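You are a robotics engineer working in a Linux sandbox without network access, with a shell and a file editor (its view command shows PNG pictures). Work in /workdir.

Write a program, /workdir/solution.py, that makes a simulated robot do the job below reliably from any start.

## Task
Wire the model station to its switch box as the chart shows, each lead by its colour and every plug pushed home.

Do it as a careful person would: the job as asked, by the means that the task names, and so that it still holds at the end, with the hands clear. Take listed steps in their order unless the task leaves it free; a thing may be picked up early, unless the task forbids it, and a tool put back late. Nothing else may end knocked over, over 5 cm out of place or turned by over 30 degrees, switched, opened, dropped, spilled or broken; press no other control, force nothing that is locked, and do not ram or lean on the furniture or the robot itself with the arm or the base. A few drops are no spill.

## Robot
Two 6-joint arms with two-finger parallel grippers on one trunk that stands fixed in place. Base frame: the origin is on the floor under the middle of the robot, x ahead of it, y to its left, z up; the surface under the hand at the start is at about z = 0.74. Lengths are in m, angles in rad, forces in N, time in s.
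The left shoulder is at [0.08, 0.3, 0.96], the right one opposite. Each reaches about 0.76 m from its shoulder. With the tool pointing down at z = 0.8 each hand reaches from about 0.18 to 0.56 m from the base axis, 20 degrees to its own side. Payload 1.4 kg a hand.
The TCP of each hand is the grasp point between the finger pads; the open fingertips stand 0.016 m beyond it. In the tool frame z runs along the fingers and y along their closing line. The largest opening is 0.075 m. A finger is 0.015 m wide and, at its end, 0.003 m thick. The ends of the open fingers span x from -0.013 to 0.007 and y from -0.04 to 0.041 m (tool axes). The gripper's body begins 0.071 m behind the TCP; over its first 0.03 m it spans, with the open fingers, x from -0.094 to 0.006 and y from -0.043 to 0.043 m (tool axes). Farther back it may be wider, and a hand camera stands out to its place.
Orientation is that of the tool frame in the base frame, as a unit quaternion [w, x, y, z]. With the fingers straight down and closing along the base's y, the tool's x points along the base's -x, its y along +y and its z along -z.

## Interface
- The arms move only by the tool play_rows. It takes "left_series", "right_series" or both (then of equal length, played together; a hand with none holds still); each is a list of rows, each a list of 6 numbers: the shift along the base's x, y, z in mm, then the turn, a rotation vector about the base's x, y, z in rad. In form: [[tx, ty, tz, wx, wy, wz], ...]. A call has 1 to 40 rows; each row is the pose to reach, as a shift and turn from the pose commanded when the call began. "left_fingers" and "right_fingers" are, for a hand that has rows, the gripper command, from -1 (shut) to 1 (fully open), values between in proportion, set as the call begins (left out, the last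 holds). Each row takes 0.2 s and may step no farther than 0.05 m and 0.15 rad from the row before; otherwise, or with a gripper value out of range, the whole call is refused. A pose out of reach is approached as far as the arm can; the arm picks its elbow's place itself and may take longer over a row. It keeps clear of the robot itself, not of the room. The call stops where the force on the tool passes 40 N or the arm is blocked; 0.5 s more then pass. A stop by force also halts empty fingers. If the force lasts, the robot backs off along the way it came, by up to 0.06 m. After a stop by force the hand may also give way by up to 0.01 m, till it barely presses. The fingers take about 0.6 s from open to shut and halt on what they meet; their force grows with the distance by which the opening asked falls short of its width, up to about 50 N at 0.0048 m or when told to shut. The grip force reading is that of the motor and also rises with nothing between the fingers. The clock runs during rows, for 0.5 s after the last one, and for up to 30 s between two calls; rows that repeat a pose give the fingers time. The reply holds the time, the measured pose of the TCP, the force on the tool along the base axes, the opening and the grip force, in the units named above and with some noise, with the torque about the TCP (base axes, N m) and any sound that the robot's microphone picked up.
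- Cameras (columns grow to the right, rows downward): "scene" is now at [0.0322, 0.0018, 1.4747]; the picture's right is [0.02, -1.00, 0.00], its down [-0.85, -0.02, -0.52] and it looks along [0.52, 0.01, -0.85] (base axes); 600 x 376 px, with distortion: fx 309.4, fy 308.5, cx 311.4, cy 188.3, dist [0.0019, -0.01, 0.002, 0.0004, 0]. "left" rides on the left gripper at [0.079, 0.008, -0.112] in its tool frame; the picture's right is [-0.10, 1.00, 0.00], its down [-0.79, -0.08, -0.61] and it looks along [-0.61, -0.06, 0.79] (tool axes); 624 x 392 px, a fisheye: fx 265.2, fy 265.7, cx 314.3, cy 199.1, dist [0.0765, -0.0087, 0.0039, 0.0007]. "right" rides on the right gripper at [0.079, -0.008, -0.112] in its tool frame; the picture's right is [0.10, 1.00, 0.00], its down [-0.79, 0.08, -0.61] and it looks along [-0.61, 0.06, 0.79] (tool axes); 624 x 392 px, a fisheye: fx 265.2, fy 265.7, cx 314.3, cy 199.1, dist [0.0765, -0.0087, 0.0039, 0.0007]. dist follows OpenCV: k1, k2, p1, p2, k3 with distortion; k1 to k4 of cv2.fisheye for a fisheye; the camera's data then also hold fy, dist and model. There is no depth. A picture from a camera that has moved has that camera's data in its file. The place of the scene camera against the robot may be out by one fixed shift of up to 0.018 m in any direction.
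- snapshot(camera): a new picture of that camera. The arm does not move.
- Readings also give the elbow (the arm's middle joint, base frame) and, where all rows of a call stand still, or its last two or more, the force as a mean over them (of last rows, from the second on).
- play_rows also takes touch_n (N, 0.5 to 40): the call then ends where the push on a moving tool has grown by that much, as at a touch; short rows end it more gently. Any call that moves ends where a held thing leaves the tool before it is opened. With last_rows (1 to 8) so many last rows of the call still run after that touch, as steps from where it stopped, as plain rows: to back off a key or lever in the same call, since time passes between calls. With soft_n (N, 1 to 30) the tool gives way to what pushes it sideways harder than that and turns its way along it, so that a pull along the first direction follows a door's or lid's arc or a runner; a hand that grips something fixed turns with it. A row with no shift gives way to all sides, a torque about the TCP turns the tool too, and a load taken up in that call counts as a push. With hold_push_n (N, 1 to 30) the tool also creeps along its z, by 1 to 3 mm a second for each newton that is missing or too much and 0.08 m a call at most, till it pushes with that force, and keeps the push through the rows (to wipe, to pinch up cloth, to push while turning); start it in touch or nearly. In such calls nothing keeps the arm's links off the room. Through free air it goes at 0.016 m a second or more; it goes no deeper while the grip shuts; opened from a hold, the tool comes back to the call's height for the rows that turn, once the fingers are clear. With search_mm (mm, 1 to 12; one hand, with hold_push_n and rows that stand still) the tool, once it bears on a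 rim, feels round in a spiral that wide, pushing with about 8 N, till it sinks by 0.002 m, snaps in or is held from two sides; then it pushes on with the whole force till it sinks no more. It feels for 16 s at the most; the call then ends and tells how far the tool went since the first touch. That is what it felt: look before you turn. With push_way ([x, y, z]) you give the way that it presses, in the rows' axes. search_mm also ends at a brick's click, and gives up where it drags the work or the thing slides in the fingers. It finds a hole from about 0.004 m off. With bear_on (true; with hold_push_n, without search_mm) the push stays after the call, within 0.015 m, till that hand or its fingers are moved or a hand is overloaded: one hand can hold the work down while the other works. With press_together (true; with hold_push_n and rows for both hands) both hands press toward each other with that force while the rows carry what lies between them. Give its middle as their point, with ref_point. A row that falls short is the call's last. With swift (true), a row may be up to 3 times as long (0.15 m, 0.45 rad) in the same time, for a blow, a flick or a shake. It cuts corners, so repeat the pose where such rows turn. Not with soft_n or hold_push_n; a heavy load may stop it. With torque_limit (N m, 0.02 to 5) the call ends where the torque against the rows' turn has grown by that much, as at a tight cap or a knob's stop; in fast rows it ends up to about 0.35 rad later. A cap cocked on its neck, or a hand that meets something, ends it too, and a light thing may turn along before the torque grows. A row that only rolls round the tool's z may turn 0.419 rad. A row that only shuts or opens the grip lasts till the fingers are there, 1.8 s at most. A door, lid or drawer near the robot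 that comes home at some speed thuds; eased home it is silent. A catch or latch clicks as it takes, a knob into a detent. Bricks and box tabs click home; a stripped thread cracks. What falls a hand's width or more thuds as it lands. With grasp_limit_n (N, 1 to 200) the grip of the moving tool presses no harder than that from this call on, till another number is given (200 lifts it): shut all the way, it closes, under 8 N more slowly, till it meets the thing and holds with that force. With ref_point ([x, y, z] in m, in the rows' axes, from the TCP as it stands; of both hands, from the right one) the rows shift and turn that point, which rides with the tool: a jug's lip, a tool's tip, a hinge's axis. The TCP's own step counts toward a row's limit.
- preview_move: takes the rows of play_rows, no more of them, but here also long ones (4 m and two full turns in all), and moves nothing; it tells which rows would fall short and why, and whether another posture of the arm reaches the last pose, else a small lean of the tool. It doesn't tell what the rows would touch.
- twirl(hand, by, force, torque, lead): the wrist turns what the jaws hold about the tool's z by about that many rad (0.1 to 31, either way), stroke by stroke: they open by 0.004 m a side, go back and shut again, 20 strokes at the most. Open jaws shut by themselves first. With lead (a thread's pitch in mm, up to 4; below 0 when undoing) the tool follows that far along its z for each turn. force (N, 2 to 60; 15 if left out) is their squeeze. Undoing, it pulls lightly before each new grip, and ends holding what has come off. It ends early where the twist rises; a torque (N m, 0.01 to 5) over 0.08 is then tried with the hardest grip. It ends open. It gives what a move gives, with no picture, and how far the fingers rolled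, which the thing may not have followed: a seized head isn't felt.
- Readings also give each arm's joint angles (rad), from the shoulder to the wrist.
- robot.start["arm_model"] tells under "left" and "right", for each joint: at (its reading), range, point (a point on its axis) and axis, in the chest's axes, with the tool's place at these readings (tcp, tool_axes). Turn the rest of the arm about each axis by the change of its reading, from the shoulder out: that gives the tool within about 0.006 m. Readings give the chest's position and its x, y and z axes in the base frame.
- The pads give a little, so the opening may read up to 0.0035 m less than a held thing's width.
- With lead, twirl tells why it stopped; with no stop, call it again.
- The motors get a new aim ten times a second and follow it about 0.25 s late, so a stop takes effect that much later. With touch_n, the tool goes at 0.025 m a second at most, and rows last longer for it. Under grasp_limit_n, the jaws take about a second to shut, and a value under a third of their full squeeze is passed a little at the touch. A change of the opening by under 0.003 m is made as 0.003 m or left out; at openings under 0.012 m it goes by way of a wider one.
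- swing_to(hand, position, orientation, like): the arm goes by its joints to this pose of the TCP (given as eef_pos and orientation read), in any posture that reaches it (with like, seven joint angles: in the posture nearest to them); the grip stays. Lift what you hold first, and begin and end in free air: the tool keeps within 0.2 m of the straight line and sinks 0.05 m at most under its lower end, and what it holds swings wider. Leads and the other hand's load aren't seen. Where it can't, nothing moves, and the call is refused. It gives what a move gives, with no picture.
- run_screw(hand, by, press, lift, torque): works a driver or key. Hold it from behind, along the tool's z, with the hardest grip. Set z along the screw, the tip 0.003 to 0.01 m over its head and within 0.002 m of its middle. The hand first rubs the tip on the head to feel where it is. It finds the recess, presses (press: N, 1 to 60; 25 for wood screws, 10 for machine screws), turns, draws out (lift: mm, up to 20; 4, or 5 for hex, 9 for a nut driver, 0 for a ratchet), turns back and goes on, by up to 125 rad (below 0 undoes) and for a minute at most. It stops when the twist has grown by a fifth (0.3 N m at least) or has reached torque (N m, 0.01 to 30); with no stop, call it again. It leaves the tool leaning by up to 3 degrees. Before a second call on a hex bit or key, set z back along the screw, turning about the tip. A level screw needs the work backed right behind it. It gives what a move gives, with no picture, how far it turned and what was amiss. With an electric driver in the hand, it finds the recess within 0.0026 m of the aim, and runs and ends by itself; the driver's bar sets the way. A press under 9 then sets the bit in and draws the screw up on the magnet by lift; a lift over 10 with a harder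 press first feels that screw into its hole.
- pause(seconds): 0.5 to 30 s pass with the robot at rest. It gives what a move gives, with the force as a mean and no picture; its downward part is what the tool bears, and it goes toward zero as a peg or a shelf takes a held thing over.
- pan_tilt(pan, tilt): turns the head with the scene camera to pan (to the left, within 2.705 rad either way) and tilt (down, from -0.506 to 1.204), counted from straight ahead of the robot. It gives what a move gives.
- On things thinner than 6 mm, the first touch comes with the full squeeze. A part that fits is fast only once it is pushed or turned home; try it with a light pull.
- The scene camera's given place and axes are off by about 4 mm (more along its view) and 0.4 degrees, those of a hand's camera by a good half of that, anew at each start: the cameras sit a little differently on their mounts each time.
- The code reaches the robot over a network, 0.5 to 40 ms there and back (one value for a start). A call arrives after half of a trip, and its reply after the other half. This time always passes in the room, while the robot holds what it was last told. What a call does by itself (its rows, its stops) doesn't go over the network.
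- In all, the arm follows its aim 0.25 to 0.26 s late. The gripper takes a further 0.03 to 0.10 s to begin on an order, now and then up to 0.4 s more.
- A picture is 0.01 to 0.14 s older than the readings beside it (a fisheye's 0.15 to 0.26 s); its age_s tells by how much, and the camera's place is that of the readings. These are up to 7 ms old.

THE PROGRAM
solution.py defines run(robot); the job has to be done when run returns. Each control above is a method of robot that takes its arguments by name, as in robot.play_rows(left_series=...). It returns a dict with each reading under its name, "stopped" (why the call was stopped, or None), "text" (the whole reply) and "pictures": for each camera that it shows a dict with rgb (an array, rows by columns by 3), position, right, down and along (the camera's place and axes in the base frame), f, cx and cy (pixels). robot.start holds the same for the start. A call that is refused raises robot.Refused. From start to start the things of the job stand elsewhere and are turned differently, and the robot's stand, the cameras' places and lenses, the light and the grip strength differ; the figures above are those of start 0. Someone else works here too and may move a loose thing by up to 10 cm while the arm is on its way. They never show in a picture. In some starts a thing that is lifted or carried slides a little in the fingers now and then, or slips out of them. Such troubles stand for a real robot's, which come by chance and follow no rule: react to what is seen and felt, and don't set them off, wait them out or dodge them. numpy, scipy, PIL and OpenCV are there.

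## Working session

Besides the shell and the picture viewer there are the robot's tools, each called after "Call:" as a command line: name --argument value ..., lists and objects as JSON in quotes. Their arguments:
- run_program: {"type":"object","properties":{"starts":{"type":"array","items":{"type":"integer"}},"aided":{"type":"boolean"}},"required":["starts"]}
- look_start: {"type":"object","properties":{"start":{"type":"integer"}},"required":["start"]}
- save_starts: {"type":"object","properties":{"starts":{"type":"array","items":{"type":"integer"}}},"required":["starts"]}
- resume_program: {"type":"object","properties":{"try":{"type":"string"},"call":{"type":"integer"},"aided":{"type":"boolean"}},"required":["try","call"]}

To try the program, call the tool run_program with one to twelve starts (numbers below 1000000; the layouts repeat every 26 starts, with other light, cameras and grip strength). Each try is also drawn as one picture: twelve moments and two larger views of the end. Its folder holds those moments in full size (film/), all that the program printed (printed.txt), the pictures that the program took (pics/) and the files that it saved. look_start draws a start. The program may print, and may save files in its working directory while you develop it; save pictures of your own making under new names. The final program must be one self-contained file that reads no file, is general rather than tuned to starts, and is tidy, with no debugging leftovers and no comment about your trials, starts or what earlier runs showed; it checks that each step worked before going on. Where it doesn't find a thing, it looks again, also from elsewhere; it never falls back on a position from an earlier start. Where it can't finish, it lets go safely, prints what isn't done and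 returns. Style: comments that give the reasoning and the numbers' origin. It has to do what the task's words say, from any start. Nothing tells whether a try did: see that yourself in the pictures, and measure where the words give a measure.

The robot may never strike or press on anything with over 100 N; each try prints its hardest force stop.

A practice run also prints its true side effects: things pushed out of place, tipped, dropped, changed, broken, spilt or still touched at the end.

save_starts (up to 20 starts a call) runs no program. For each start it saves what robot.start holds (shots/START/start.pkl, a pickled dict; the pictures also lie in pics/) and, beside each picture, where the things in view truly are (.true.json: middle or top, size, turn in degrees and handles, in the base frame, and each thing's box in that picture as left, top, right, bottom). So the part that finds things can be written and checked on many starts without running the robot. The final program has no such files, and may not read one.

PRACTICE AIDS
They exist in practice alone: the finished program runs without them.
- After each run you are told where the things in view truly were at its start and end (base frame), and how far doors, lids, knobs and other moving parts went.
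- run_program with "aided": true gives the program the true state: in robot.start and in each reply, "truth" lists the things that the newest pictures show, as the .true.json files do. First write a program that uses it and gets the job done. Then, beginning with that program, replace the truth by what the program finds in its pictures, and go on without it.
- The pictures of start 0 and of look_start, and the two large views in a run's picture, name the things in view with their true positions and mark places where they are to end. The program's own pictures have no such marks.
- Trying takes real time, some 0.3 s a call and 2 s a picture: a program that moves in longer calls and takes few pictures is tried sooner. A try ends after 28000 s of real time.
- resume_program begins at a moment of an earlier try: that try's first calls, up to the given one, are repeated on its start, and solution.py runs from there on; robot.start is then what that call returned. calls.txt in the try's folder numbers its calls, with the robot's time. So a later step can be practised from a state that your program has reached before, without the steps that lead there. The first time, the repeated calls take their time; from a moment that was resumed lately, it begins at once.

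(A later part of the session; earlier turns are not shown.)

View /workdir/v/b.png

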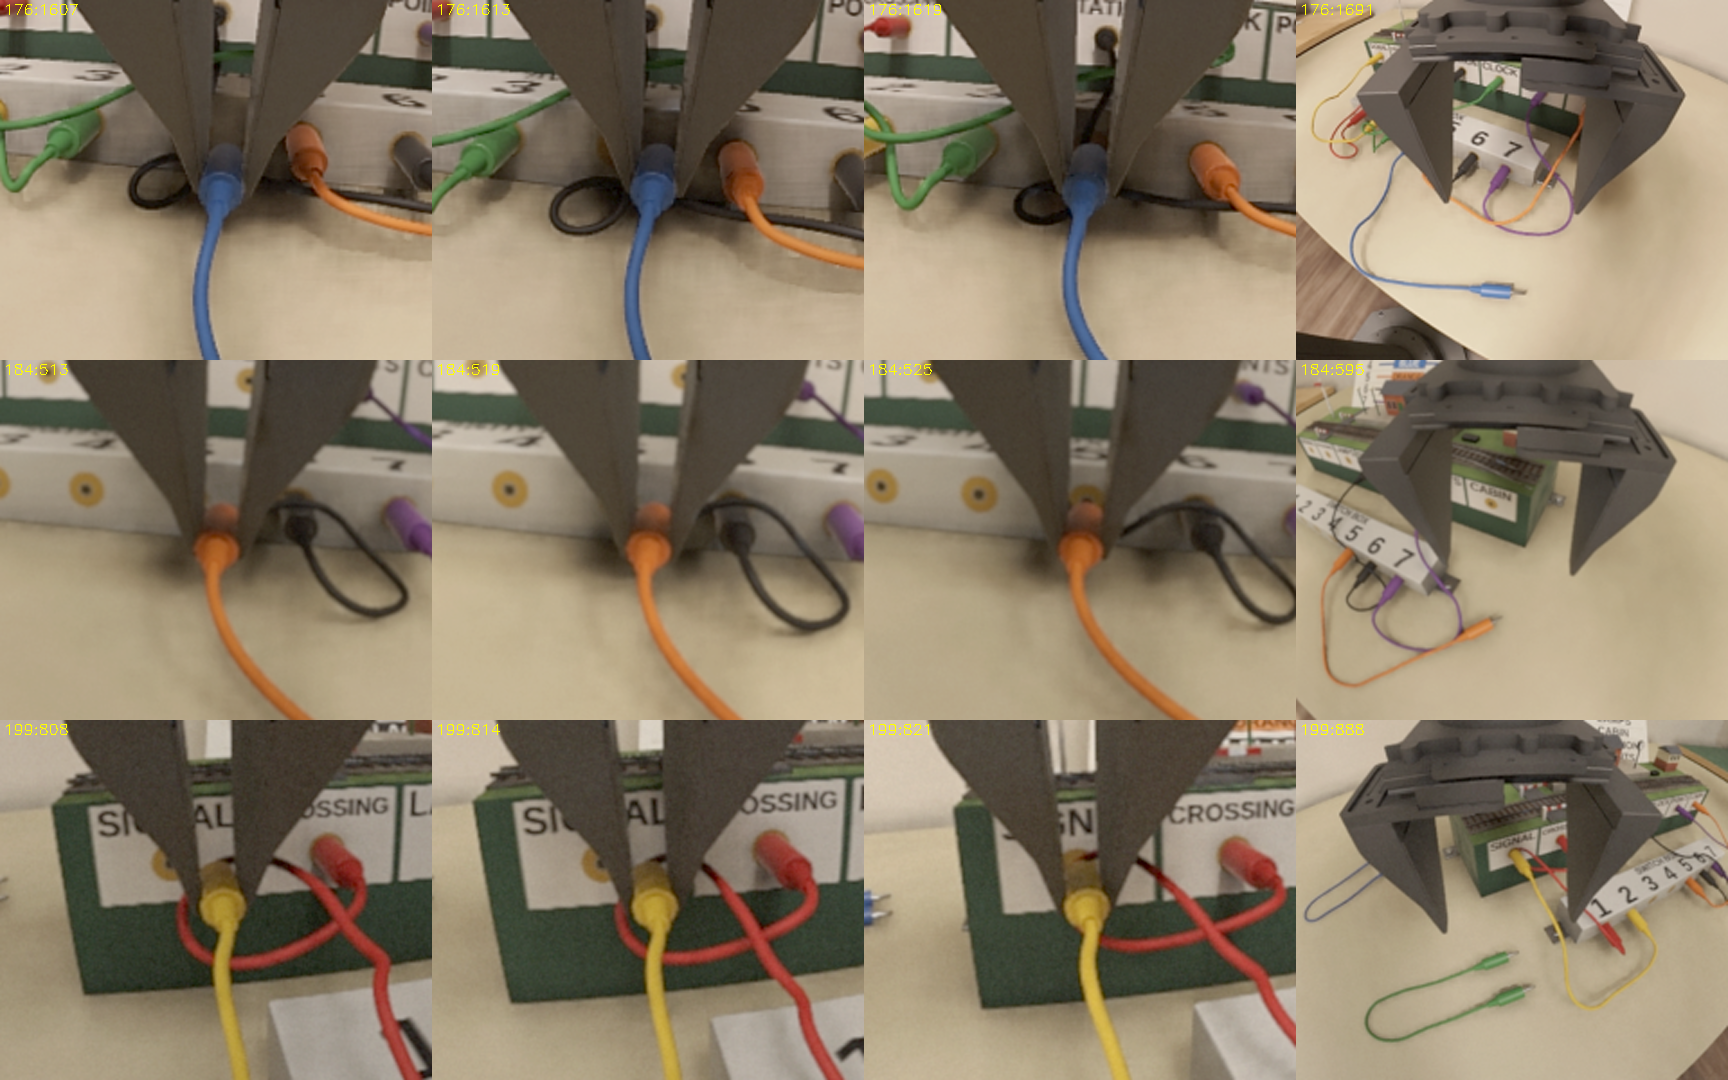

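```bash
cd /workdir && cat > t143.py <<'E'
import re,glob,numpy as np,collections
D=collections.defaultdict(list)
for f in sorted(glob.glob('runs/02[0-3]_*/dev.txt')):
    run=f.split('/')[1]
    for l in open(f):
        m=re.match(r'(\d+) inspect (\w+) (\d) \[(\S+) \S+\] (\S+) (\w+)',l)
        if m:
            if (run[9:],m[2]+m[3]) in (('32','green0'),('23','yellow0'),('24','yellow0'),('120','blue1'),('114','orange0')): print(run,l.strip())
            elif float(m[5])>.3: D[m[2]+m[3]].append(float(m[4]))
for k,v in sorted(D.items()): print(k,np.histogram(v,np.r_[np.arange(-.25,3,.5),20])[0])
E
python t143.py; head -40 t126.py t127.py t128.py t129.py | cut -c1-170 | head -70
```

```text
020_start32 680 inspect green 0 [2.5 2.0] 0.9851 True
020_start32 682 inspect green 0 [3.0 2.0] 0.9294 True
020_start32 684 inspect green 0 [2.0 2.0] 0.9874 True
020_start32 911 inspect green 0 [2.0 2.0] 0.9714 True
020_start32 913 inspect green 0 [2.0 2.0] 0.9836 True
020_start32 915 inspect green 0 [2.5 2.0] 0.9394 True
020_start32 917 inspect green 0 [1.5 2.0] 0.9838 True
020_start32 967 inspect green 0 [2.0 2.0] 0.9772 True
020_start32 969 inspect green 0 [2.0 2.0] 0.9856 True
020_start32 971 inspect green 0 [2.5 2.0] 0.9374 True
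020_start32 973 inspect green 0 [1.5 2.0] 0.986 True
020_start32 1029 inspect green 0 [2.0 2.0] 0.9763 True
020_start32 1031 inspect green 0 [2.0 2.0] 0.9847 True
020_start32 1033 inspect green 0 [2.5 2.0] 0.9229 True
020_start32 1035 inspect green 0 [1.5 2.0] 0.9812 True
020_start32 1091 inspect green 0 [2.0 2.0] 0.9737 True
020_start32 1093 inspect green 0 [1.5 2.0] 0.98 True
020_start32 1095 inspect green 0 [2.5 2.0] 0.9248 True
020_start32 1097 inspect green 0 [1.5 2.0] 0.9821 True
021_start23 991 inspect yellow 0 [3.5 2.0] 0.7622 True
021_start23 996 inspect yellow 0 [3.5 2.0] 0.5572 True
021_start23 998 inspect yellow 0 [3.5 2.0] 0.5584 True
021_start23 1000 inspect yellow 0 [3.0 2.0] 0.4294 True
021_start23 1002 inspect yellow 0 [3.0 2.0] 0.645 True
021_start24 955 inspect yellow 0 [0.5 2.0] 0.5144 True
022_start114 873 inspect orange 0 [0.0 2.0] 0.8744 True
022_start120 988 inspect blue 1 [1.0 2.0] 0.869 True
black0 [49  6  1  0  0  0  0]
black1 [ 1  9 16 17 11  2  0]
blue0 [53  0  1  0  0  0  0]
blue1 [ 9  2 25 13  3  0  3]
green0 [51  0  0  1  0  0  0]
green1 [53  1  0  0  0  0  0]
orange0 [54  1  0  0  0  0  0]
orange1 [56  0  0  0  0  0  1]
purple0 [56  0  0  0  0  0  0]
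purple1 [56  0  0  0  0  0  0]
red0 [54  1  0  0  2  0  0]
red1 [56  0  0  0  0  0  0]
yellow0 [38 10  1  1  0  0  1]
yellow1 [56  0  0  0  0  0  0]
==> t126.py <==
# inspection (standing_out) and crowding, old against new map
import dv
from dv import *
from multiprocessing import Pool
import re
cv2.setNumThreads(1)
g=dict(vars(dv)); s=open('src_v10/d_plug.py').read(); exec(s[s.index('def sort_colours'):s.index('class Plug:')],g); old=g['sort_colours']
got=[]
dv.NOTE=lambda *a: got.append(a)
def work(run):
    st,C,L=load(run); V={l[3]:l for l in L if l[0]=='view'}; out=[]
    class R_: start=st
    j=Job(R_); j.rig=Rig(j.arms); T=open(f'runs/{run}/dev.txt').read()
    for c,col,e in re.findall(r'(?m)^(\d+) inspect (black) (\d)',T):
        l=V[int(c)-1]; v=logview(C,l); v.tracked=0; j.rig.state=l[10]; r=[]
        for f in (old,sort_colours):
            f(v,v.table); j.standing_out(v,col,int(e)); r+=[got[-1][3][0],got[-1][4]]
        out.append(('i'+e,run,c,*r))
    for c,col,x,y,yaw in re.findall(r'(?m)^(\d+) grip \(\w+ \d\) (\w+) .*? (?:True|False) \[(\S+) (\S+) \S+\] (\S+)',T):
        l=V.get(int(c)-1)
        if l and l[7]>.06:
            v=logview(C,l); p=lying(np.array([x,y],float),rad(float(yaw))); r=[]
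            if v.sees(p.middle[None])[0] and np.linalg.norm(v.p-p.middle)<.3:
                for f in (old,sort_colours): f(v,v.table); r.append(crowding(v,col,p,'body',WIDE))
                out.append(('c',run,c,*r,col,p.middle))
    return out
if __name__=='__main__':
    R=sum(Pool(2).map(work,[d[5:] for d in sorted(glob.glob('runs/02[1-3]_start*'))]),[])
    for k in ('i0','i1'):
        a=np.array([r[3:] for r in R if r[0]==k]); print(k,len(a)); print(np.percentile(a,[0,5,25,50,75,95,100],axis=0).T.round(2))
    a=[r for r in R if r[0]=='c']; print(len(a)); sel=[r for r in a if abs(r[3]-r[4])>.7]; print([(r[1][9:],r[5],round(r[3],1),round(r[4],1)) for r in sel])
    ims=[]
    for r in sel[:18]:
        st,C,L=load(r[1]); v=logview(C,[l for l in L if l[0]=='view' and l[3]==int(r[2])-1][0]); ims.append(zoom(v,r[6],2,32)); v.rgb=false(v); ims.append(zoom(v,r[6],2,3
    mont(ims,'v/a.png',12)

==> t127.py <==
import dv
from dv import *
from multiprocessing import Pool
import re
cv2.setNumThreads(1)
g=dict(vars(dv)); s=open('src_v10/d_plug.py').read(); exec(s[s.index('def sort_colours'):s.index('class Plug:')],g); old=g['sort_colours']
def work(run):
    st,C,L=load(run); V={l[3]:l for l in L if l[0]=='view'}; out=[]
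    for h in [l for l in L if l[0]=='held' and l[2]=='black']:
        l=V[h[3]]; v=logview(C,l); p=Plug(h[4],h[5]).moved(*l[6]); r=[]
        for f in (old,sort_colours): f(v,v.table); r.append(find_held(v,'black',p))
        out.append((run,np.linalg.norm(r[0].nose-r[1].nose)*1000,np.degrees(r[0].pitch-r[1].pitch)))
    return out
if __name__=='__main__':
    R=sum(Pool(2).map(work,[d[5:] for d in sorted(glob.glob('runs/02[1-3]_start*'))]),[])
    print(len(R),[r for r in R if r[1]>.3 or abs(r[2])>1])

==> t128.py <==
# collects the final inspection views
from fr import *
import re
out={}
def pack(v,tint,state): return dict(rgb=cv2.imencode('.png',v.rgb.astype(np.uint8))[1],p=v.p,R=v.R,f=v.f,c=v.c,k=v.k,free=cv2.imencode('.png',v.free)[1],table=tint,state=
for run in ('024_start176','028_start184','028_start202','024_start164','024_start172','024_start175'):
    rig,V=replay_final(run); tint={}; res=[]
    for v in V[-60:]:
        t=table_colour(v,rig); tint[v.arm.side]=tint.get(v.arm.side) if t is None else t
        res=res+[pack(v,tint[v.arm.side],v.state)] if v.p[2]>.95 else []
    out[run]=res; print(run,len(res),flush=True)
for d in sorted(glob.glob('runs/02[0-3]_start*')):
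    run=d[5:]; st,C,L=load(run); V={l[3]:l for l in L if l[0]=='view'}
    cs=sorted({int(c)-1 for c in re.findall(r'(?m)^(\d+) inspect',open(d+'/dev.txt').read())})
```

```bash
cd /workdir && tail -3 t128.py; head -12 t129.py | cut -c1-220; ls -la v/*.pkl *.pkl /tmp/*.pkl | awk '{print $5,$9}' | tr '\n' ';'
```

```text
    cs=sorted({int(c)-1 for c in re.findall(r'(?m)^(\d+) inspect',open(d+'/dev.txt').read())})
    out[run]=[pack(logview(C,V[c]),V[c][8],V[c][10]) for c in cs if c>len(C)-40]
pickle.dump(out,open('insp.pkl','wb'))
from dv import *
from multiprocessing import Pool
cv2.setNumThreads(1)
I=pickle.load(open('insp.pkl','rb'))
class R_: start=pickle.load(open('shots/0/start.pkl','rb'))
J=Job(R_); J.rig=Rig(J.arms)
def unpack(d):
    v=View.__new__(View); v.__dict__.update(d); v.rgb=cv2.imdecode(d['rgb'],1).astype(np.float32); v.free=cv2.imdecode(d['free'],0); v.fisheye=True; v.maps={}; v.tracked=1
    J.rig.state=d['state']; sort_colours(v,v.table); return v
def work(run):
    res={}
    for n,d in enumerate(I[run]):
177440105 /tmp/V_036_start1009.pkl;140728451 /tmp/V_036_start1033.pkl;152965657 /tmp/V_036_start1044.pkl;177440165 /tmp/V_036_start200.pkl;2979 /tmp/r0.pkl;2979 /tmp/r1.pkl;3502959 /tmp/rp_020_start32_386.pkl;3502959 /tmp/rp_020_start38_471.pkl;3503257 /tmp/rp_020_start60_432.pkl;3504726 /tmp/rp_021_start23_56.pkl;3504714 /tmp/rp_021_start25_56.pkl;3505006 /tmp/rp_021_start94_56.pkl;2082399 blk.pkl;12000 cons.pkl;11974 cons2.pkl;565115 inst.pkl;2844 poses.pkl;130350 res.pkl;41773 t71.pkl;28937691 touch.pkl;40135185 v/202.pkl;157608 v/outs.pkl;108237 v/res_A.pkl;118991 v/res_Cc.pkl;109320 v/res_Dd.pkl;109354 v/res_Ee.pkl;109109 v/res_old_sort.pkl;109486 v/res_v11.pkl;111916 v/res_v12.pkl;
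```

```bash
cd /workdir && cat final.py && python final.py && wc solution.py && awk 'length>120' solution.py | head
```

```text
import re,subprocess
s=''.join(open(f'src/{n}.py').read() for n in 'a_geom b_arm c_rig d_plug e_job'.split())
out=[]
for l in s.split('\n'):
    if re.match(r'\s*(NOTE|TRACE|SEEN|HELD)\(',l) or l.endswith('# DEV'): continue
    m=re.match(r'(\s*).*# DEV: (.*)',l)
    out.append(m[1]+m[2] if m else l)
s='\n'.join(out)
s=re.sub(r'\n+(# -{20,})',r'\n\n\n\1',s).rstrip('\n')+'\n'
open('solution.py','w').write(s)
subprocess.run('python -m py_compile solution.py; python lint.py; wc -l solution.py; awk "length>124" solution.py; grep -nE "DEV|truth|\\.calls|print\\(" solution.py',shell=True)
unused last in play
unused p0 in play
unused p in fingers
unused R in fingers
unused points in fingers
unused pixels in slide
unused local in distance
unused reach in track
unused station in learn
unused box in learn
unused contrast in plug_score
unused shows in plug_score
unused pin in press
unused extra in choose_grip
unused turn in hoist
unused R in let_go
unused ways in let_go
unused view in inspect
never used: []
2068 solution.py
1942:        print(f"{describe(place)}: {setback}" if place else setback)
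2064:        print("Not done: " + "; ".join(missing) if missing else "All plugs are home.")
  2068  14789 113124 solution.py
        # Drawn backward first, the pin does not lift a cord that lies over it. Near the robot, a nod makes room for that.
                  (p + 0.025 * UP - 0.022 * level, R @ rotm([0, nod, 0]))] for nod in (0, 0.25, 0.5) if grip.part != "pin"]
```

```bash
cd /workdir && cat src/a_geom.py src/b_arm.py | head -c 29000
```

```text
"""Wires the model station to its switch box: seven leads, each by its colour, every plug pushed home.

1. The head's camera finds the station. Each hand's camera then looks at the sockets from several sides, which tells
   how far the arm's readings are off; every later picture that shows them refines that.
2. The hands' cameras go over the table and find the loose plugs by colour and outline.
3. Lead by lead, a plug is picked up, touched to the face beside its socket to learn where the pin is, led into the
   hole and pushed until it snaps. Plugs that are in the way or lie badly are first laid elsewhere.
4. Every plug is looked at once more, and seen to if it stands out.

A step that fails raises a Setback; the hands are then emptied, and the job goes on by looking again.
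Lengths are in m, angles in rad and forces in N, unless a comment says otherwise.
"""
import re

import cv2
import numpy as np
from scipy.spatial.transform import Rotation

TABLE = 0.74
UP = np.array([0.0, 0.0, 1.0])
rad = np.radians


# ---------------------------------------------------------------- geometry

def unit(v):
    v = np.asarray(v, float)
    return v / np.linalg.norm(v, axis=-1, keepdims=True)


def rotm(vector):
    return cv2.Rodrigues(np.array(vector, float).reshape(3, 1))[0]


def rotv(matrix):
    return cv2.Rodrigues(np.array(matrix, float))[0].ravel()


def squared_up(columns):
    """The rotation nearest to three rounded axes."""
    u, _, vt = np.linalg.svd(np.array(columns, float).T)
    return u @ vt


def wrap(angle):
    return (angle + np.pi) % (2 * np.pi) - np.pi


def heading(yaw, pitch=0.0):
    yaw, pitch = np.broadcast_arrays(yaw, pitch)
    return np.stack([np.cos(yaw) * np.cos(pitch), np.sin(yaw) * np.cos(pitch), np.sin(pitch)], -1)


def tool_axes(yaw, tilt, lean=0.0):
    """Fingers down, tilted toward the heading yaw and then leant about that heading."""
    return rotm([0, 0, yaw]) @ rotm([lean, 0, 0]) @ rotm([0, -tilt, 0]) @ np.diag([-1.0, 1.0, -1.0])


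def lattice(origin, across, down, nx, ny):
    return origin + np.arange(nx)[None, :, None] * across + np.arange(ny)[:, None, None] * down


def level_lattice(origin, cell, nx, ny):
    return lattice(np.array(origin), np.array([cell, 0, 0]), np.array([0, cell, 0]), nx, ny)


def vertex(three):
    """Offset of a parabola's top from the middle one of three samples."""
    bend = 2 * three[1] - three[0] - three[2]
    return 0.5 * (three[2] - three[0]) / bend if bend > 1e-9 else 0.0


class View:
    """A picture with its camera model; p and R are the camera's place and axes."""

    def __init__(self, picture):
        self.rgb = np.asarray(picture["rgb"], np.float32)
        # Red and blue are enough to tell gold, white, green and black apart.
        self.tone = np.ascontiguousarray(self.rgb[..., ::2])
        # The station's green has a quarter more green than red, in sun and shade alike.
        self.green = np.clip(4 * np.log((self.rgb[..., 1] + 5) / (self.rgb[..., 0] + 5)), 0, 1)
        self.given_p = np.array(picture["position"], float)
        self.given_R = squared_up([picture["right"], picture["down"], picture["along"]])
        self.p, self.R = self.given_p, self.given_R
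        self.f = np.array([picture["f"], picture.get("fy", picture["f"])])
        self.c = np.array([picture["cx"], picture["cy"]])
        self.k = np.array(picture.get("dist", np.zeros(5)), float)
        self.fisheye = picture.get("model") == "fisheye"
        self.free = np.ones(self.rgb.shape[:2], np.uint8)  # pixels that the robot does not cover
        if self.fisheye:
            rows, cols = np.indices(self.free.shape)
            self.free[np.hypot(cols - self.c[0], rows - self.c[1]) > 1.19 * self.f[0]] = 0  # black beyond the lens
        self.maps, self.maybe = {}, {}

    def project(self, points):
        x, y, z = np.moveaxis((np.asarray(points, float) - self.p) @ self.R, -1, 0)
        k = self.k
        if self.fisheye:
            r = np.hypot(x, y) + 1e-12
            t = np.minimum(np.arctan2(r, z), 1.6)
            t2 = t * t
            s = t * (1 + t2 * (k[0] + t2 * (k[1] + t2 * (k[2] + t2 * k[3])))) / r
            return np.stack([x * s, y * s], -1) * self.f + self.c
        z = np.maximum(z, 0.6 * np.hypot(x, y) + 1e-9)  # the lens model folds back far outside the picture
        x, y = x / z, y / z
        r2 = x * x + y * y
        s = 1 + r2 * (k[0] + r2 * (k[1] + r2 * k[4]))
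        return np.stack([x * s + 2 * k[2] * x * y + k[3] * (r2 + 2 * x * x),
                         y * s + k[2] * (r2 + 2 * y * y) + 2 * k[3] * x * y], -1) * self.f + self.c

    @staticmethod
    def pick(image, uv):
        uv = np.asarray(uv, np.float32)
        grid = uv.reshape(-1, uv.shape[-2] if uv.ndim > 2 else 1, 2)
        values = cv2.remap(image, grid, None, cv2.INTER_LINEAR)
        return values.reshape(uv.shape[:-1] + image.shape[2:])

    def sample(self, image, points):
        return self.pick(image, self.project(points))

    def sees(self, points):
        return self.sample(self.free, points) > 0

    def cover(self, corners, margin):
        """Marks the outline of a convex solid, grown by margin pixels, as hidden."""
        hull = cv2.convexHull(np.round(self.project(corners)).astype(np.int32))
        cv2.fillConvexPoly(self.free, hull, 0)
        if margin:
            cv2.polylines(self.free, [hull], True, 0, 2 * margin)


# ---------------------------------------------------------------- arms

JOINTS = [0, 1, 3, 4, 5, 6]  # the model's third joint is a dummy
# N m/rad: the slope of the torque reading over the lag behind the command, pressing on a fixed thing.
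STIFFNESS = np.array([80.0, 80.0, 80.0, 10.0, 10.0, 10.0])
# rad per N m that the joints bend beyond their motors: what the readings move while a plug stands in its socket.
BENDING = np.array([0.0018, 0.0004, 0.0003, 0.004, 0.004, 0.0])
# Corners of one finger in the tool frame: x, thickness, z (measured in side views).
FINGER = np.array([[0.0065, 0.002, 0.015], [-0.004, 0.002, 0.015], [0.007, 0.007, -0.008],
                   [-0.024, 0.007, -0.008], [0.008, 0.030, -0.058], [-0.068, 0.030, -0.058]])
# Points all over its side, so close that no corner of the rig can poke between them.
SKIN = np.vstack([np.linspace(np.linspace(*FINGER[k:k + 2], 7), np.linspace(*FINGER[k + 2:k + 4], 7), rows)
                  for k, rows in ((0, 2), (2, 7))]).reshape(-1, 3)
# The gripper's body, and last the hand's camera and its bracket, which count as balls of 30 mm radius.
HAND = np.array([[x, y, z] for x in np.linspace(-0.094, 0.006, 6) for y in (-0.043, 0, 0.043) for z in (-0.071, -0.11)]
                + [[0.079, 0, -0.112], [0.04, 0, -0.12]])


class Setback(Exception):
    """A step did not work; the job goes on by looking again."""


class Chain:
    """Kinematics of one arm."""

    def __init__(self, model, chest):
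        self.at = np.array(model["at"])[JOINTS]
        self.low, self.high = np.array(model["range"])[JOINTS].T
        self.points = np.array(model["point"])[JOINTS] + chest
        self.axes = unit(np.array(model["axis"])[JOINTS])
        self.tcp = np.array(model["tcp"]) + chest
        self.tool = squared_up(model["tool_axes"])
        self.hand = np.linalg.norm(self.tcp - self.points[3])  # from the wrist to the TCP

    def frames(self, q):
        """The tool's place and axes, and a point on and the direction of each joint's axis."""
        R, t, points, axes = np.eye(3), np.zeros(3), [], []
        for point, axis, angle in zip(self.points, self.axes, q - self.at):
            points.append(R @ point + t)
            axes.append(R @ axis)
            R = R @ rotm(axis * angle)
            t = points[-1] - R @ point
        return R @ self.tcp + t, R @ self.tool, np.array(points), np.array(axes)

    def pose(self, q):
        return self.frames(q)[:2]

    def jacobian(self, q, at):
        _, _, points, axes = self.frames(q)
        return np.vstack([np.cross(axes, at - points).T, axes.T])

    def weight_torques(self, q):
        """Gravity's torque on each joint, for a rough guess of the links' masses (kg)."""
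        p, R, points, axes = self.frames(q)
        links = [(1.0, points[1:3].mean(0)), (0.9, points[2:4].mean(0)), (0.4, points[3:5].mean(0)),
                 (0.4, points[5]), (0.7, p - 0.12 * R[:, 2])]
        torques = np.zeros(6)
        for n, (mass, middle) in enumerate(links, 2):
            torques[:n] += (np.cross(middle - points[:n], -9.8 * mass * UP) * axes[:n]).sum(1)
        return torques

    def solve(self, p, R, q=None):
        """Joint angles for a tool pose, elbow up, whatever the joints' limits; None if out of reach."""
        if np.linalg.norm(p - self.hand * R[:, 2] - self.points[0]) > 0.6:  # far beyond upper arm and forearm
            return None
        if q is None:
            swing = np.arctan2(*(p - self.hand * R[:, 2] - self.points[0])[1::-1])
            roll = wrap(np.arctan2(-R[0, 1], R[1, 1]) - swing)
            q = np.array([swing * self.axes[0, 2], 0.6, 1.4, 0.6, 1.57, -roll * self.axes[0, 2]])
        for _ in range(25):
            at, turned, points, axes = self.frames(q)
            miss = np.r_[p - at, 0.2 * rotv(R @ turned.T)]  # 0.2 m, the hand's length, weighs turn against shift
            if np.abs(miss).max() < 3e-5:
                return q
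            J = np.vstack([np.cross(axes, at - points).T, 0.2 * axes.T])
            step = np.linalg.solve(J.T @ J + 2e-5 * np.eye(6), J.T @ miss)
            q = q + step * min(1.0, 0.5 / np.abs(step).max())
            q[2] = max(q[2], 0.05)
        return None

    def room(self, q):
        """rad left to the nearest joint limit. An elbow is stretched out at 0.3 rad, and gains little reach before."""
        return min((q - self.low).min(), (self.high - q).min(), (q[2] - 0.3) / 2.5)


class Arm:
    """Moves one arm in terms of where its hand truly is."""

    # Unknowns per arm and their spread: joint zeros (rad), sag (rad per N m), camera mount (m, rad).
    MEAN = np.r_[np.zeros(6), 0, 0.002, 0, 0.009, 0.006, 0, np.zeros(6)]
    SPREAD = np.r_[[0.03] * 6, 1e-5, 0.002, 0.002, 0.01, 0.01, 0.01, [0.0025] * 3, [0.004] * 3]

    def __init__(self, robot, side):
        self.robot, self.side = robot, side
        self.sign = 1 if side == "left" else -1
        self.chain = Chain(robot.start["arm_model"][side], np.array(robot.start["chest position"]))
        self.errors = self.MEAN.copy()
        self.rest = (np.zeros(3), np.eye(3))  # what the newest picture showed beyond the model
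        self.read(robot.start)
        self.command = self.q.copy()
        self.lead = np.zeros(6)  # by which the command makes up for friction
        self.bend = np.zeros(6)  # of the joints under the present push
        self.sounds, self.shut, self.still = "", False, True
        self.adrift = False  # after a stop, the pose from which the robot counts its rows is only roughly known

    def read(self, reply):
        R = Rotation.from_quat(np.roll(reply[self.side + "_orientation"], -1)).as_matrix()
        # The pose reads finer than the joint angles do.
        rough = np.array(reply[self.side + "_joint angles"])[JOINTS]
        fine = self.chain.solve(np.array(reply[self.side + "_eef_pos"]), R, rough)
        self.q = rough if fine is None else fine
        self.gap = reply[self.side + "_finger_gap"]
        self.force = np.array(reply[self.side + "_force"])
        self.reply = reply

    def offsets(self, q):
        return self.errors[:6] + self.errors[6:12] * self.chain.weight_torques(q)

    def pose(self, q=None):
        q = self.q - self.bend if q is None else q
        p, R = self.chain.pose(q + self.offsets(q))
        shift, turn = self.rest
        return turn @ p + shift, turn @ R

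    def angles(self, p, R, near=None):
        """Motor angles that truly bring the tool to this pose, or None."""
        shift, turn = self.rest
        q = self.chain.solve(turn.T @ (p - shift), turn.T @ R, near)
        return None if q is None else q - self.offsets(q - self.errors[:6])

    def hull(self, pose, gap):
        """Points on the hand, the fingers' first, and how far it reaches around each."""
        p, R = pose
        points = np.vstack(self.fingers(pose, gap, SKIN) + [HAND @ R.T + p])
        return points, np.r_[np.zeros(len(points) - 2), 0.03, 0.03]

    def spare(self, q, gap=0.028):
        """How far the hand stays off the robot's own body, both truly and by the readings, which the robot goes by.

        The plate and the shoulders on it are as large as preview_move takes them to be.
        """
        points, radii = map(np.concatenate, zip(self.hull(self.chain.pose(q), gap), self.hull(self.pose(q), gap)))
        x, y, z = points.T
        plate = np.linalg.norm(np.maximum([x - 0.16, np.abs(y) - 0.41, z - 0.848], 0), axis=0)
        shoulder = np.linalg.norm(np.maximum([np.hypot(x - 0.06, np.abs(y) - 0.3) - 0.06, z - 1.0], 0), axis=0)
        return (np.minimum(plate, shoulder) - radii).min()

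    def room(self, p, R, gap=0.028):
        """rad left to the joints' limits, with 0.1 m of room to the robot's body counted as one; -1 out of reach."""
        q = self.angles(p, R)
        return -1.0 if q is None else min(self.chain.room(q), self.spare(q, gap) / 0.1)

    def torques(self, q, force, at):
        """What the joints must give for the hand to exert just this force at a point."""
        return self.chain.jacobian(q, at)[:3].T @ force

    def play(self, commands, opening=None, step=0.04, hold=1, **options):
        """Runs the joints through these commands, step m a row at most. False if the robot stopped it."""
        path, last = [], self.command
        for q in commands:
            n = 1
            while True:
                qs = [last + (q - last) * k / n for k in range(n + 1)]
                poses = [self.chain.pose(x) for x in qs]
                # 0.13 rad leaves a margin to the 0.15 rad that a row may turn.
                excess = max(max(np.linalg.norm(b[0] - a[0]) / step, np.linalg.norm(rotv(b[1] @ a[1].T)) / 0.13)
                             for a, b in zip(poses, poses[1:]))
                if excess <= 1:
                    break
                n = int(np.ceil(n * excess))
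            path += list(zip(qs[1:], poses[1:]))
            last = q
        path += path[-1:] * hold
        self.still = hold >= 2
        if opening is not None:
            self.shut = opening == 0
            options[self.side + "_fingers"] = float(np.clip(2 * opening / 0.075 - 1, -1, 1))
        while path:
            p0, R0 = self.chain.pose(self.command)
            # Rotation vectors stay unambiguous while a call turns by well under half a turn.
            count = next((k for k, (_, (_, R)) in enumerate(path[:40]) if np.trace(R @ R0.T) < -0.5), 40)
            rows = [np.r_[1000 * (p - p0), rotv(R @ R0.T)].round(5).tolist() for _, (p, R) in path[:count]]
            self.read(self.robot.play_rows(**{self.side + "_series": rows}, **options))
            self.sounds += "".join(self.reply["text"].partition("heard")[2].splitlines()[:1])
            TRACE(self, path[len(rows) - 1][0])
            done = len(rows)
            if self.reply["stopped"] or "out of reach" in self.reply["text"]:
                self.adrift = True
                # A row that the robot reaches only with a small lean of the tool ends the call, but counts as played.
                short = re.search(r"\(row (\d+):.*short by ([\d.]+) m and ([\d.]+) rad", self.reply["text"])
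                if self.reply["stopped"] or not short or float(short[2]) > 0.003 or float(short[3]) > 0.1:
                    self.command, self.bend = self.q.copy(), np.zeros(6)
                    return False
                done = int(short[1])
            self.command, path = path[done - 1][0], path[done:]
        return True

    def swing(self, p, R):
        """The one move that takes a whole pose and not a shift, after which the command is known again."""
        q, like = self.near(p, R), np.zeros(7)
        like[JOINTS] = q
        p, R = self.chain.pose(q)
        self.read(self.robot.swing_to(hand=self.side, position=p.tolist(), like=like.tolist(),
                                      orientation=np.roll(Rotation.from_matrix(R).as_quat(), 1).tolist()))
        self.adrift = bool(self.reply["stopped"])
        self.command = self.q.copy() if self.adrift else q

    def move(self, commands, **options):
        """A move through free air, which nothing should stop or hold back."""
        self.bend = np.zeros(6)
        if not self.play(commands, **options):
            raise Setback("the arm was stopped")
        self.lead = np.clip(0.7 * (self.command - self.q), -0.02, 0.02)

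    def lag(self):
        return np.linalg.norm(self.chain.pose(self.command)[0] - self.chain.pose(self.q)[0])

    def grip(self, opening):
        for _ in range(2):  # a stop by force halts the fingers too
            if self.play([self.command], opening=opening, hold=5):  # 1.2 s: the fingers may begin 0.5 s late
                break

    def path(self, poses):
        """Commands that lead through tool poses on straight lines."""
        p0, q, commands = self.pose()[0], self.q, []
        for p, R in poses:
            end = self.angles(p, R)
            if end is None:
                raise Setback("out of reach")
            start, n = q, int(np.ceil(max(np.linalg.norm(p - p0) / 0.04, np.abs(end - q).max() / 0.4)))
            for k in np.arange(1, n) / n:
                # The turn follows the joints, so that the wrist goes round the way it can.
                between = start + (end - start) * k
                q = self.angles(p0 + (p - p0) * k, self.pose(between)[1], between)
                commands.append(between if q is None or self.chain.room(q) < 0 else q)
            commands.append(end)
            q, p0 = end, p
        return commands

    def go(self, poses, **options):
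        self.move(self.path(poses), **options)

    def near(self, p, R):
        q = self.angles(p, R, self.q)
        if q is None:
            raise Setback("out of reach")
        return q

    def step(self, p, R):
        """A small move. Friction stops the joints short, so the command learns to lead by most of what is missed."""
        goal, lead = self.near(p, R), self.lead
        self.move([goal + lead], step=0.012)
        self.lead = np.clip(lead + 0.7 * (goal - self.q), -0.02, 0.02)

    def settle(self, p, R, within=0.0008):
        for _ in range(5):
            self.step(p, R)
            if np.linalg.norm(self.pose()[0] - p) < within:
                break

    def press(self, poses, force, at, step=0.008):
        """Exerts a force, acting at the tool's point at, in poses that are already in touch.

        Commanding the tool deeper would fold the soft wrist; each joint is given just its own share instead.
        """
        commands = []
        for p, R in poses:
            q = self.near(p, R)
            torques = self.torques(q, force, p + R @ at)
            self.bend = BENDING * torques
            commands.append(q + self.lead + torques / STIFFNESS + self.bend)
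        return self.play(commands, step=step, hold=2)

    def strength(self, q, way, at):
        """The hardest push in N, up to 30. An arm counts as blocked once it lags by 0.2 m, or its wrist by 0.5 rad."""
        give = self.torques(q, way, at) * (1 / STIFFNESS + BENDING)
        here = self.chain.pose(q)[0]
        return next((force for force in range(30, 0, -1)
                     if self.chain.room(q + force * give) > 0.03 and np.abs(force * give).max() < 0.42
                     and np.linalg.norm(self.chain.pose(q + force * give)[0] - here) < 0.17), 0)

    def fingers(self, pose=None, gap=None, shape=FINGER):
        """Points on the inner and outer sides of both fingers, in the base frame."""
        p, R = pose or self.pose()
        half = (self.gap if gap is None else gap) / 2
        points = np.vstack([shape * [1, 0, 1], shape]) + [0, half, 0]
        return [(points * [1, s, 1]) @ R.T + p for s in (1, -1)]

    def place(self, view):
        """Puts a picture's camera where the model of the arm's errors says it is."""
        p0, R0 = self.chain.pose(self.q)
        p, R = self.pose()
        view.p = p + R @ (R0.T @ (view.given_p - p0) + self.errors[12:15])
        view.R = R @ rotm(self.errors[15:]) @ R0.T @ view.given_R

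    def pin(self, view):
        """The reverse: takes the hand to be where a tracked picture says."""
        p, R = view.p, view.R
        self.rest = (np.zeros(3), np.eye(3))
        self.place(view)
        turn = R @ view.R.T
        self.rest = (p - turn @ view.p, turn)
        view.p, view.R = p, R

    def sensitivity(self, view):
        """Shift and turn of the camera for a change in each unknown."""
        J = self.chain.jacobian(self.q + self.offsets(self.q), view.p)
        return np.hstack([J, J * self.chain.weight_torques(self.q), np.kron(np.eye(2), self.pose()[1])])

    def snapshot(self):
        if not self.still:  # the arm trails by 0.26 s, and a picture is up to 0.26 s older than the readings
            self.play([self.command], hold=2)
        view = View(self.robot.snapshot(camera=self.side)["pictures"][self.side])
        self.place(view)
        for finger in self.fingers():
            view.cover(finger, 2)
        # The gripper's body fills the middle of the picture's bottom.
        rows, cols = view.free.shape
        view.free[int(0.74 * rows):, int(0.2 * cols):int(0.8 * cols)] = 0
        return view
```

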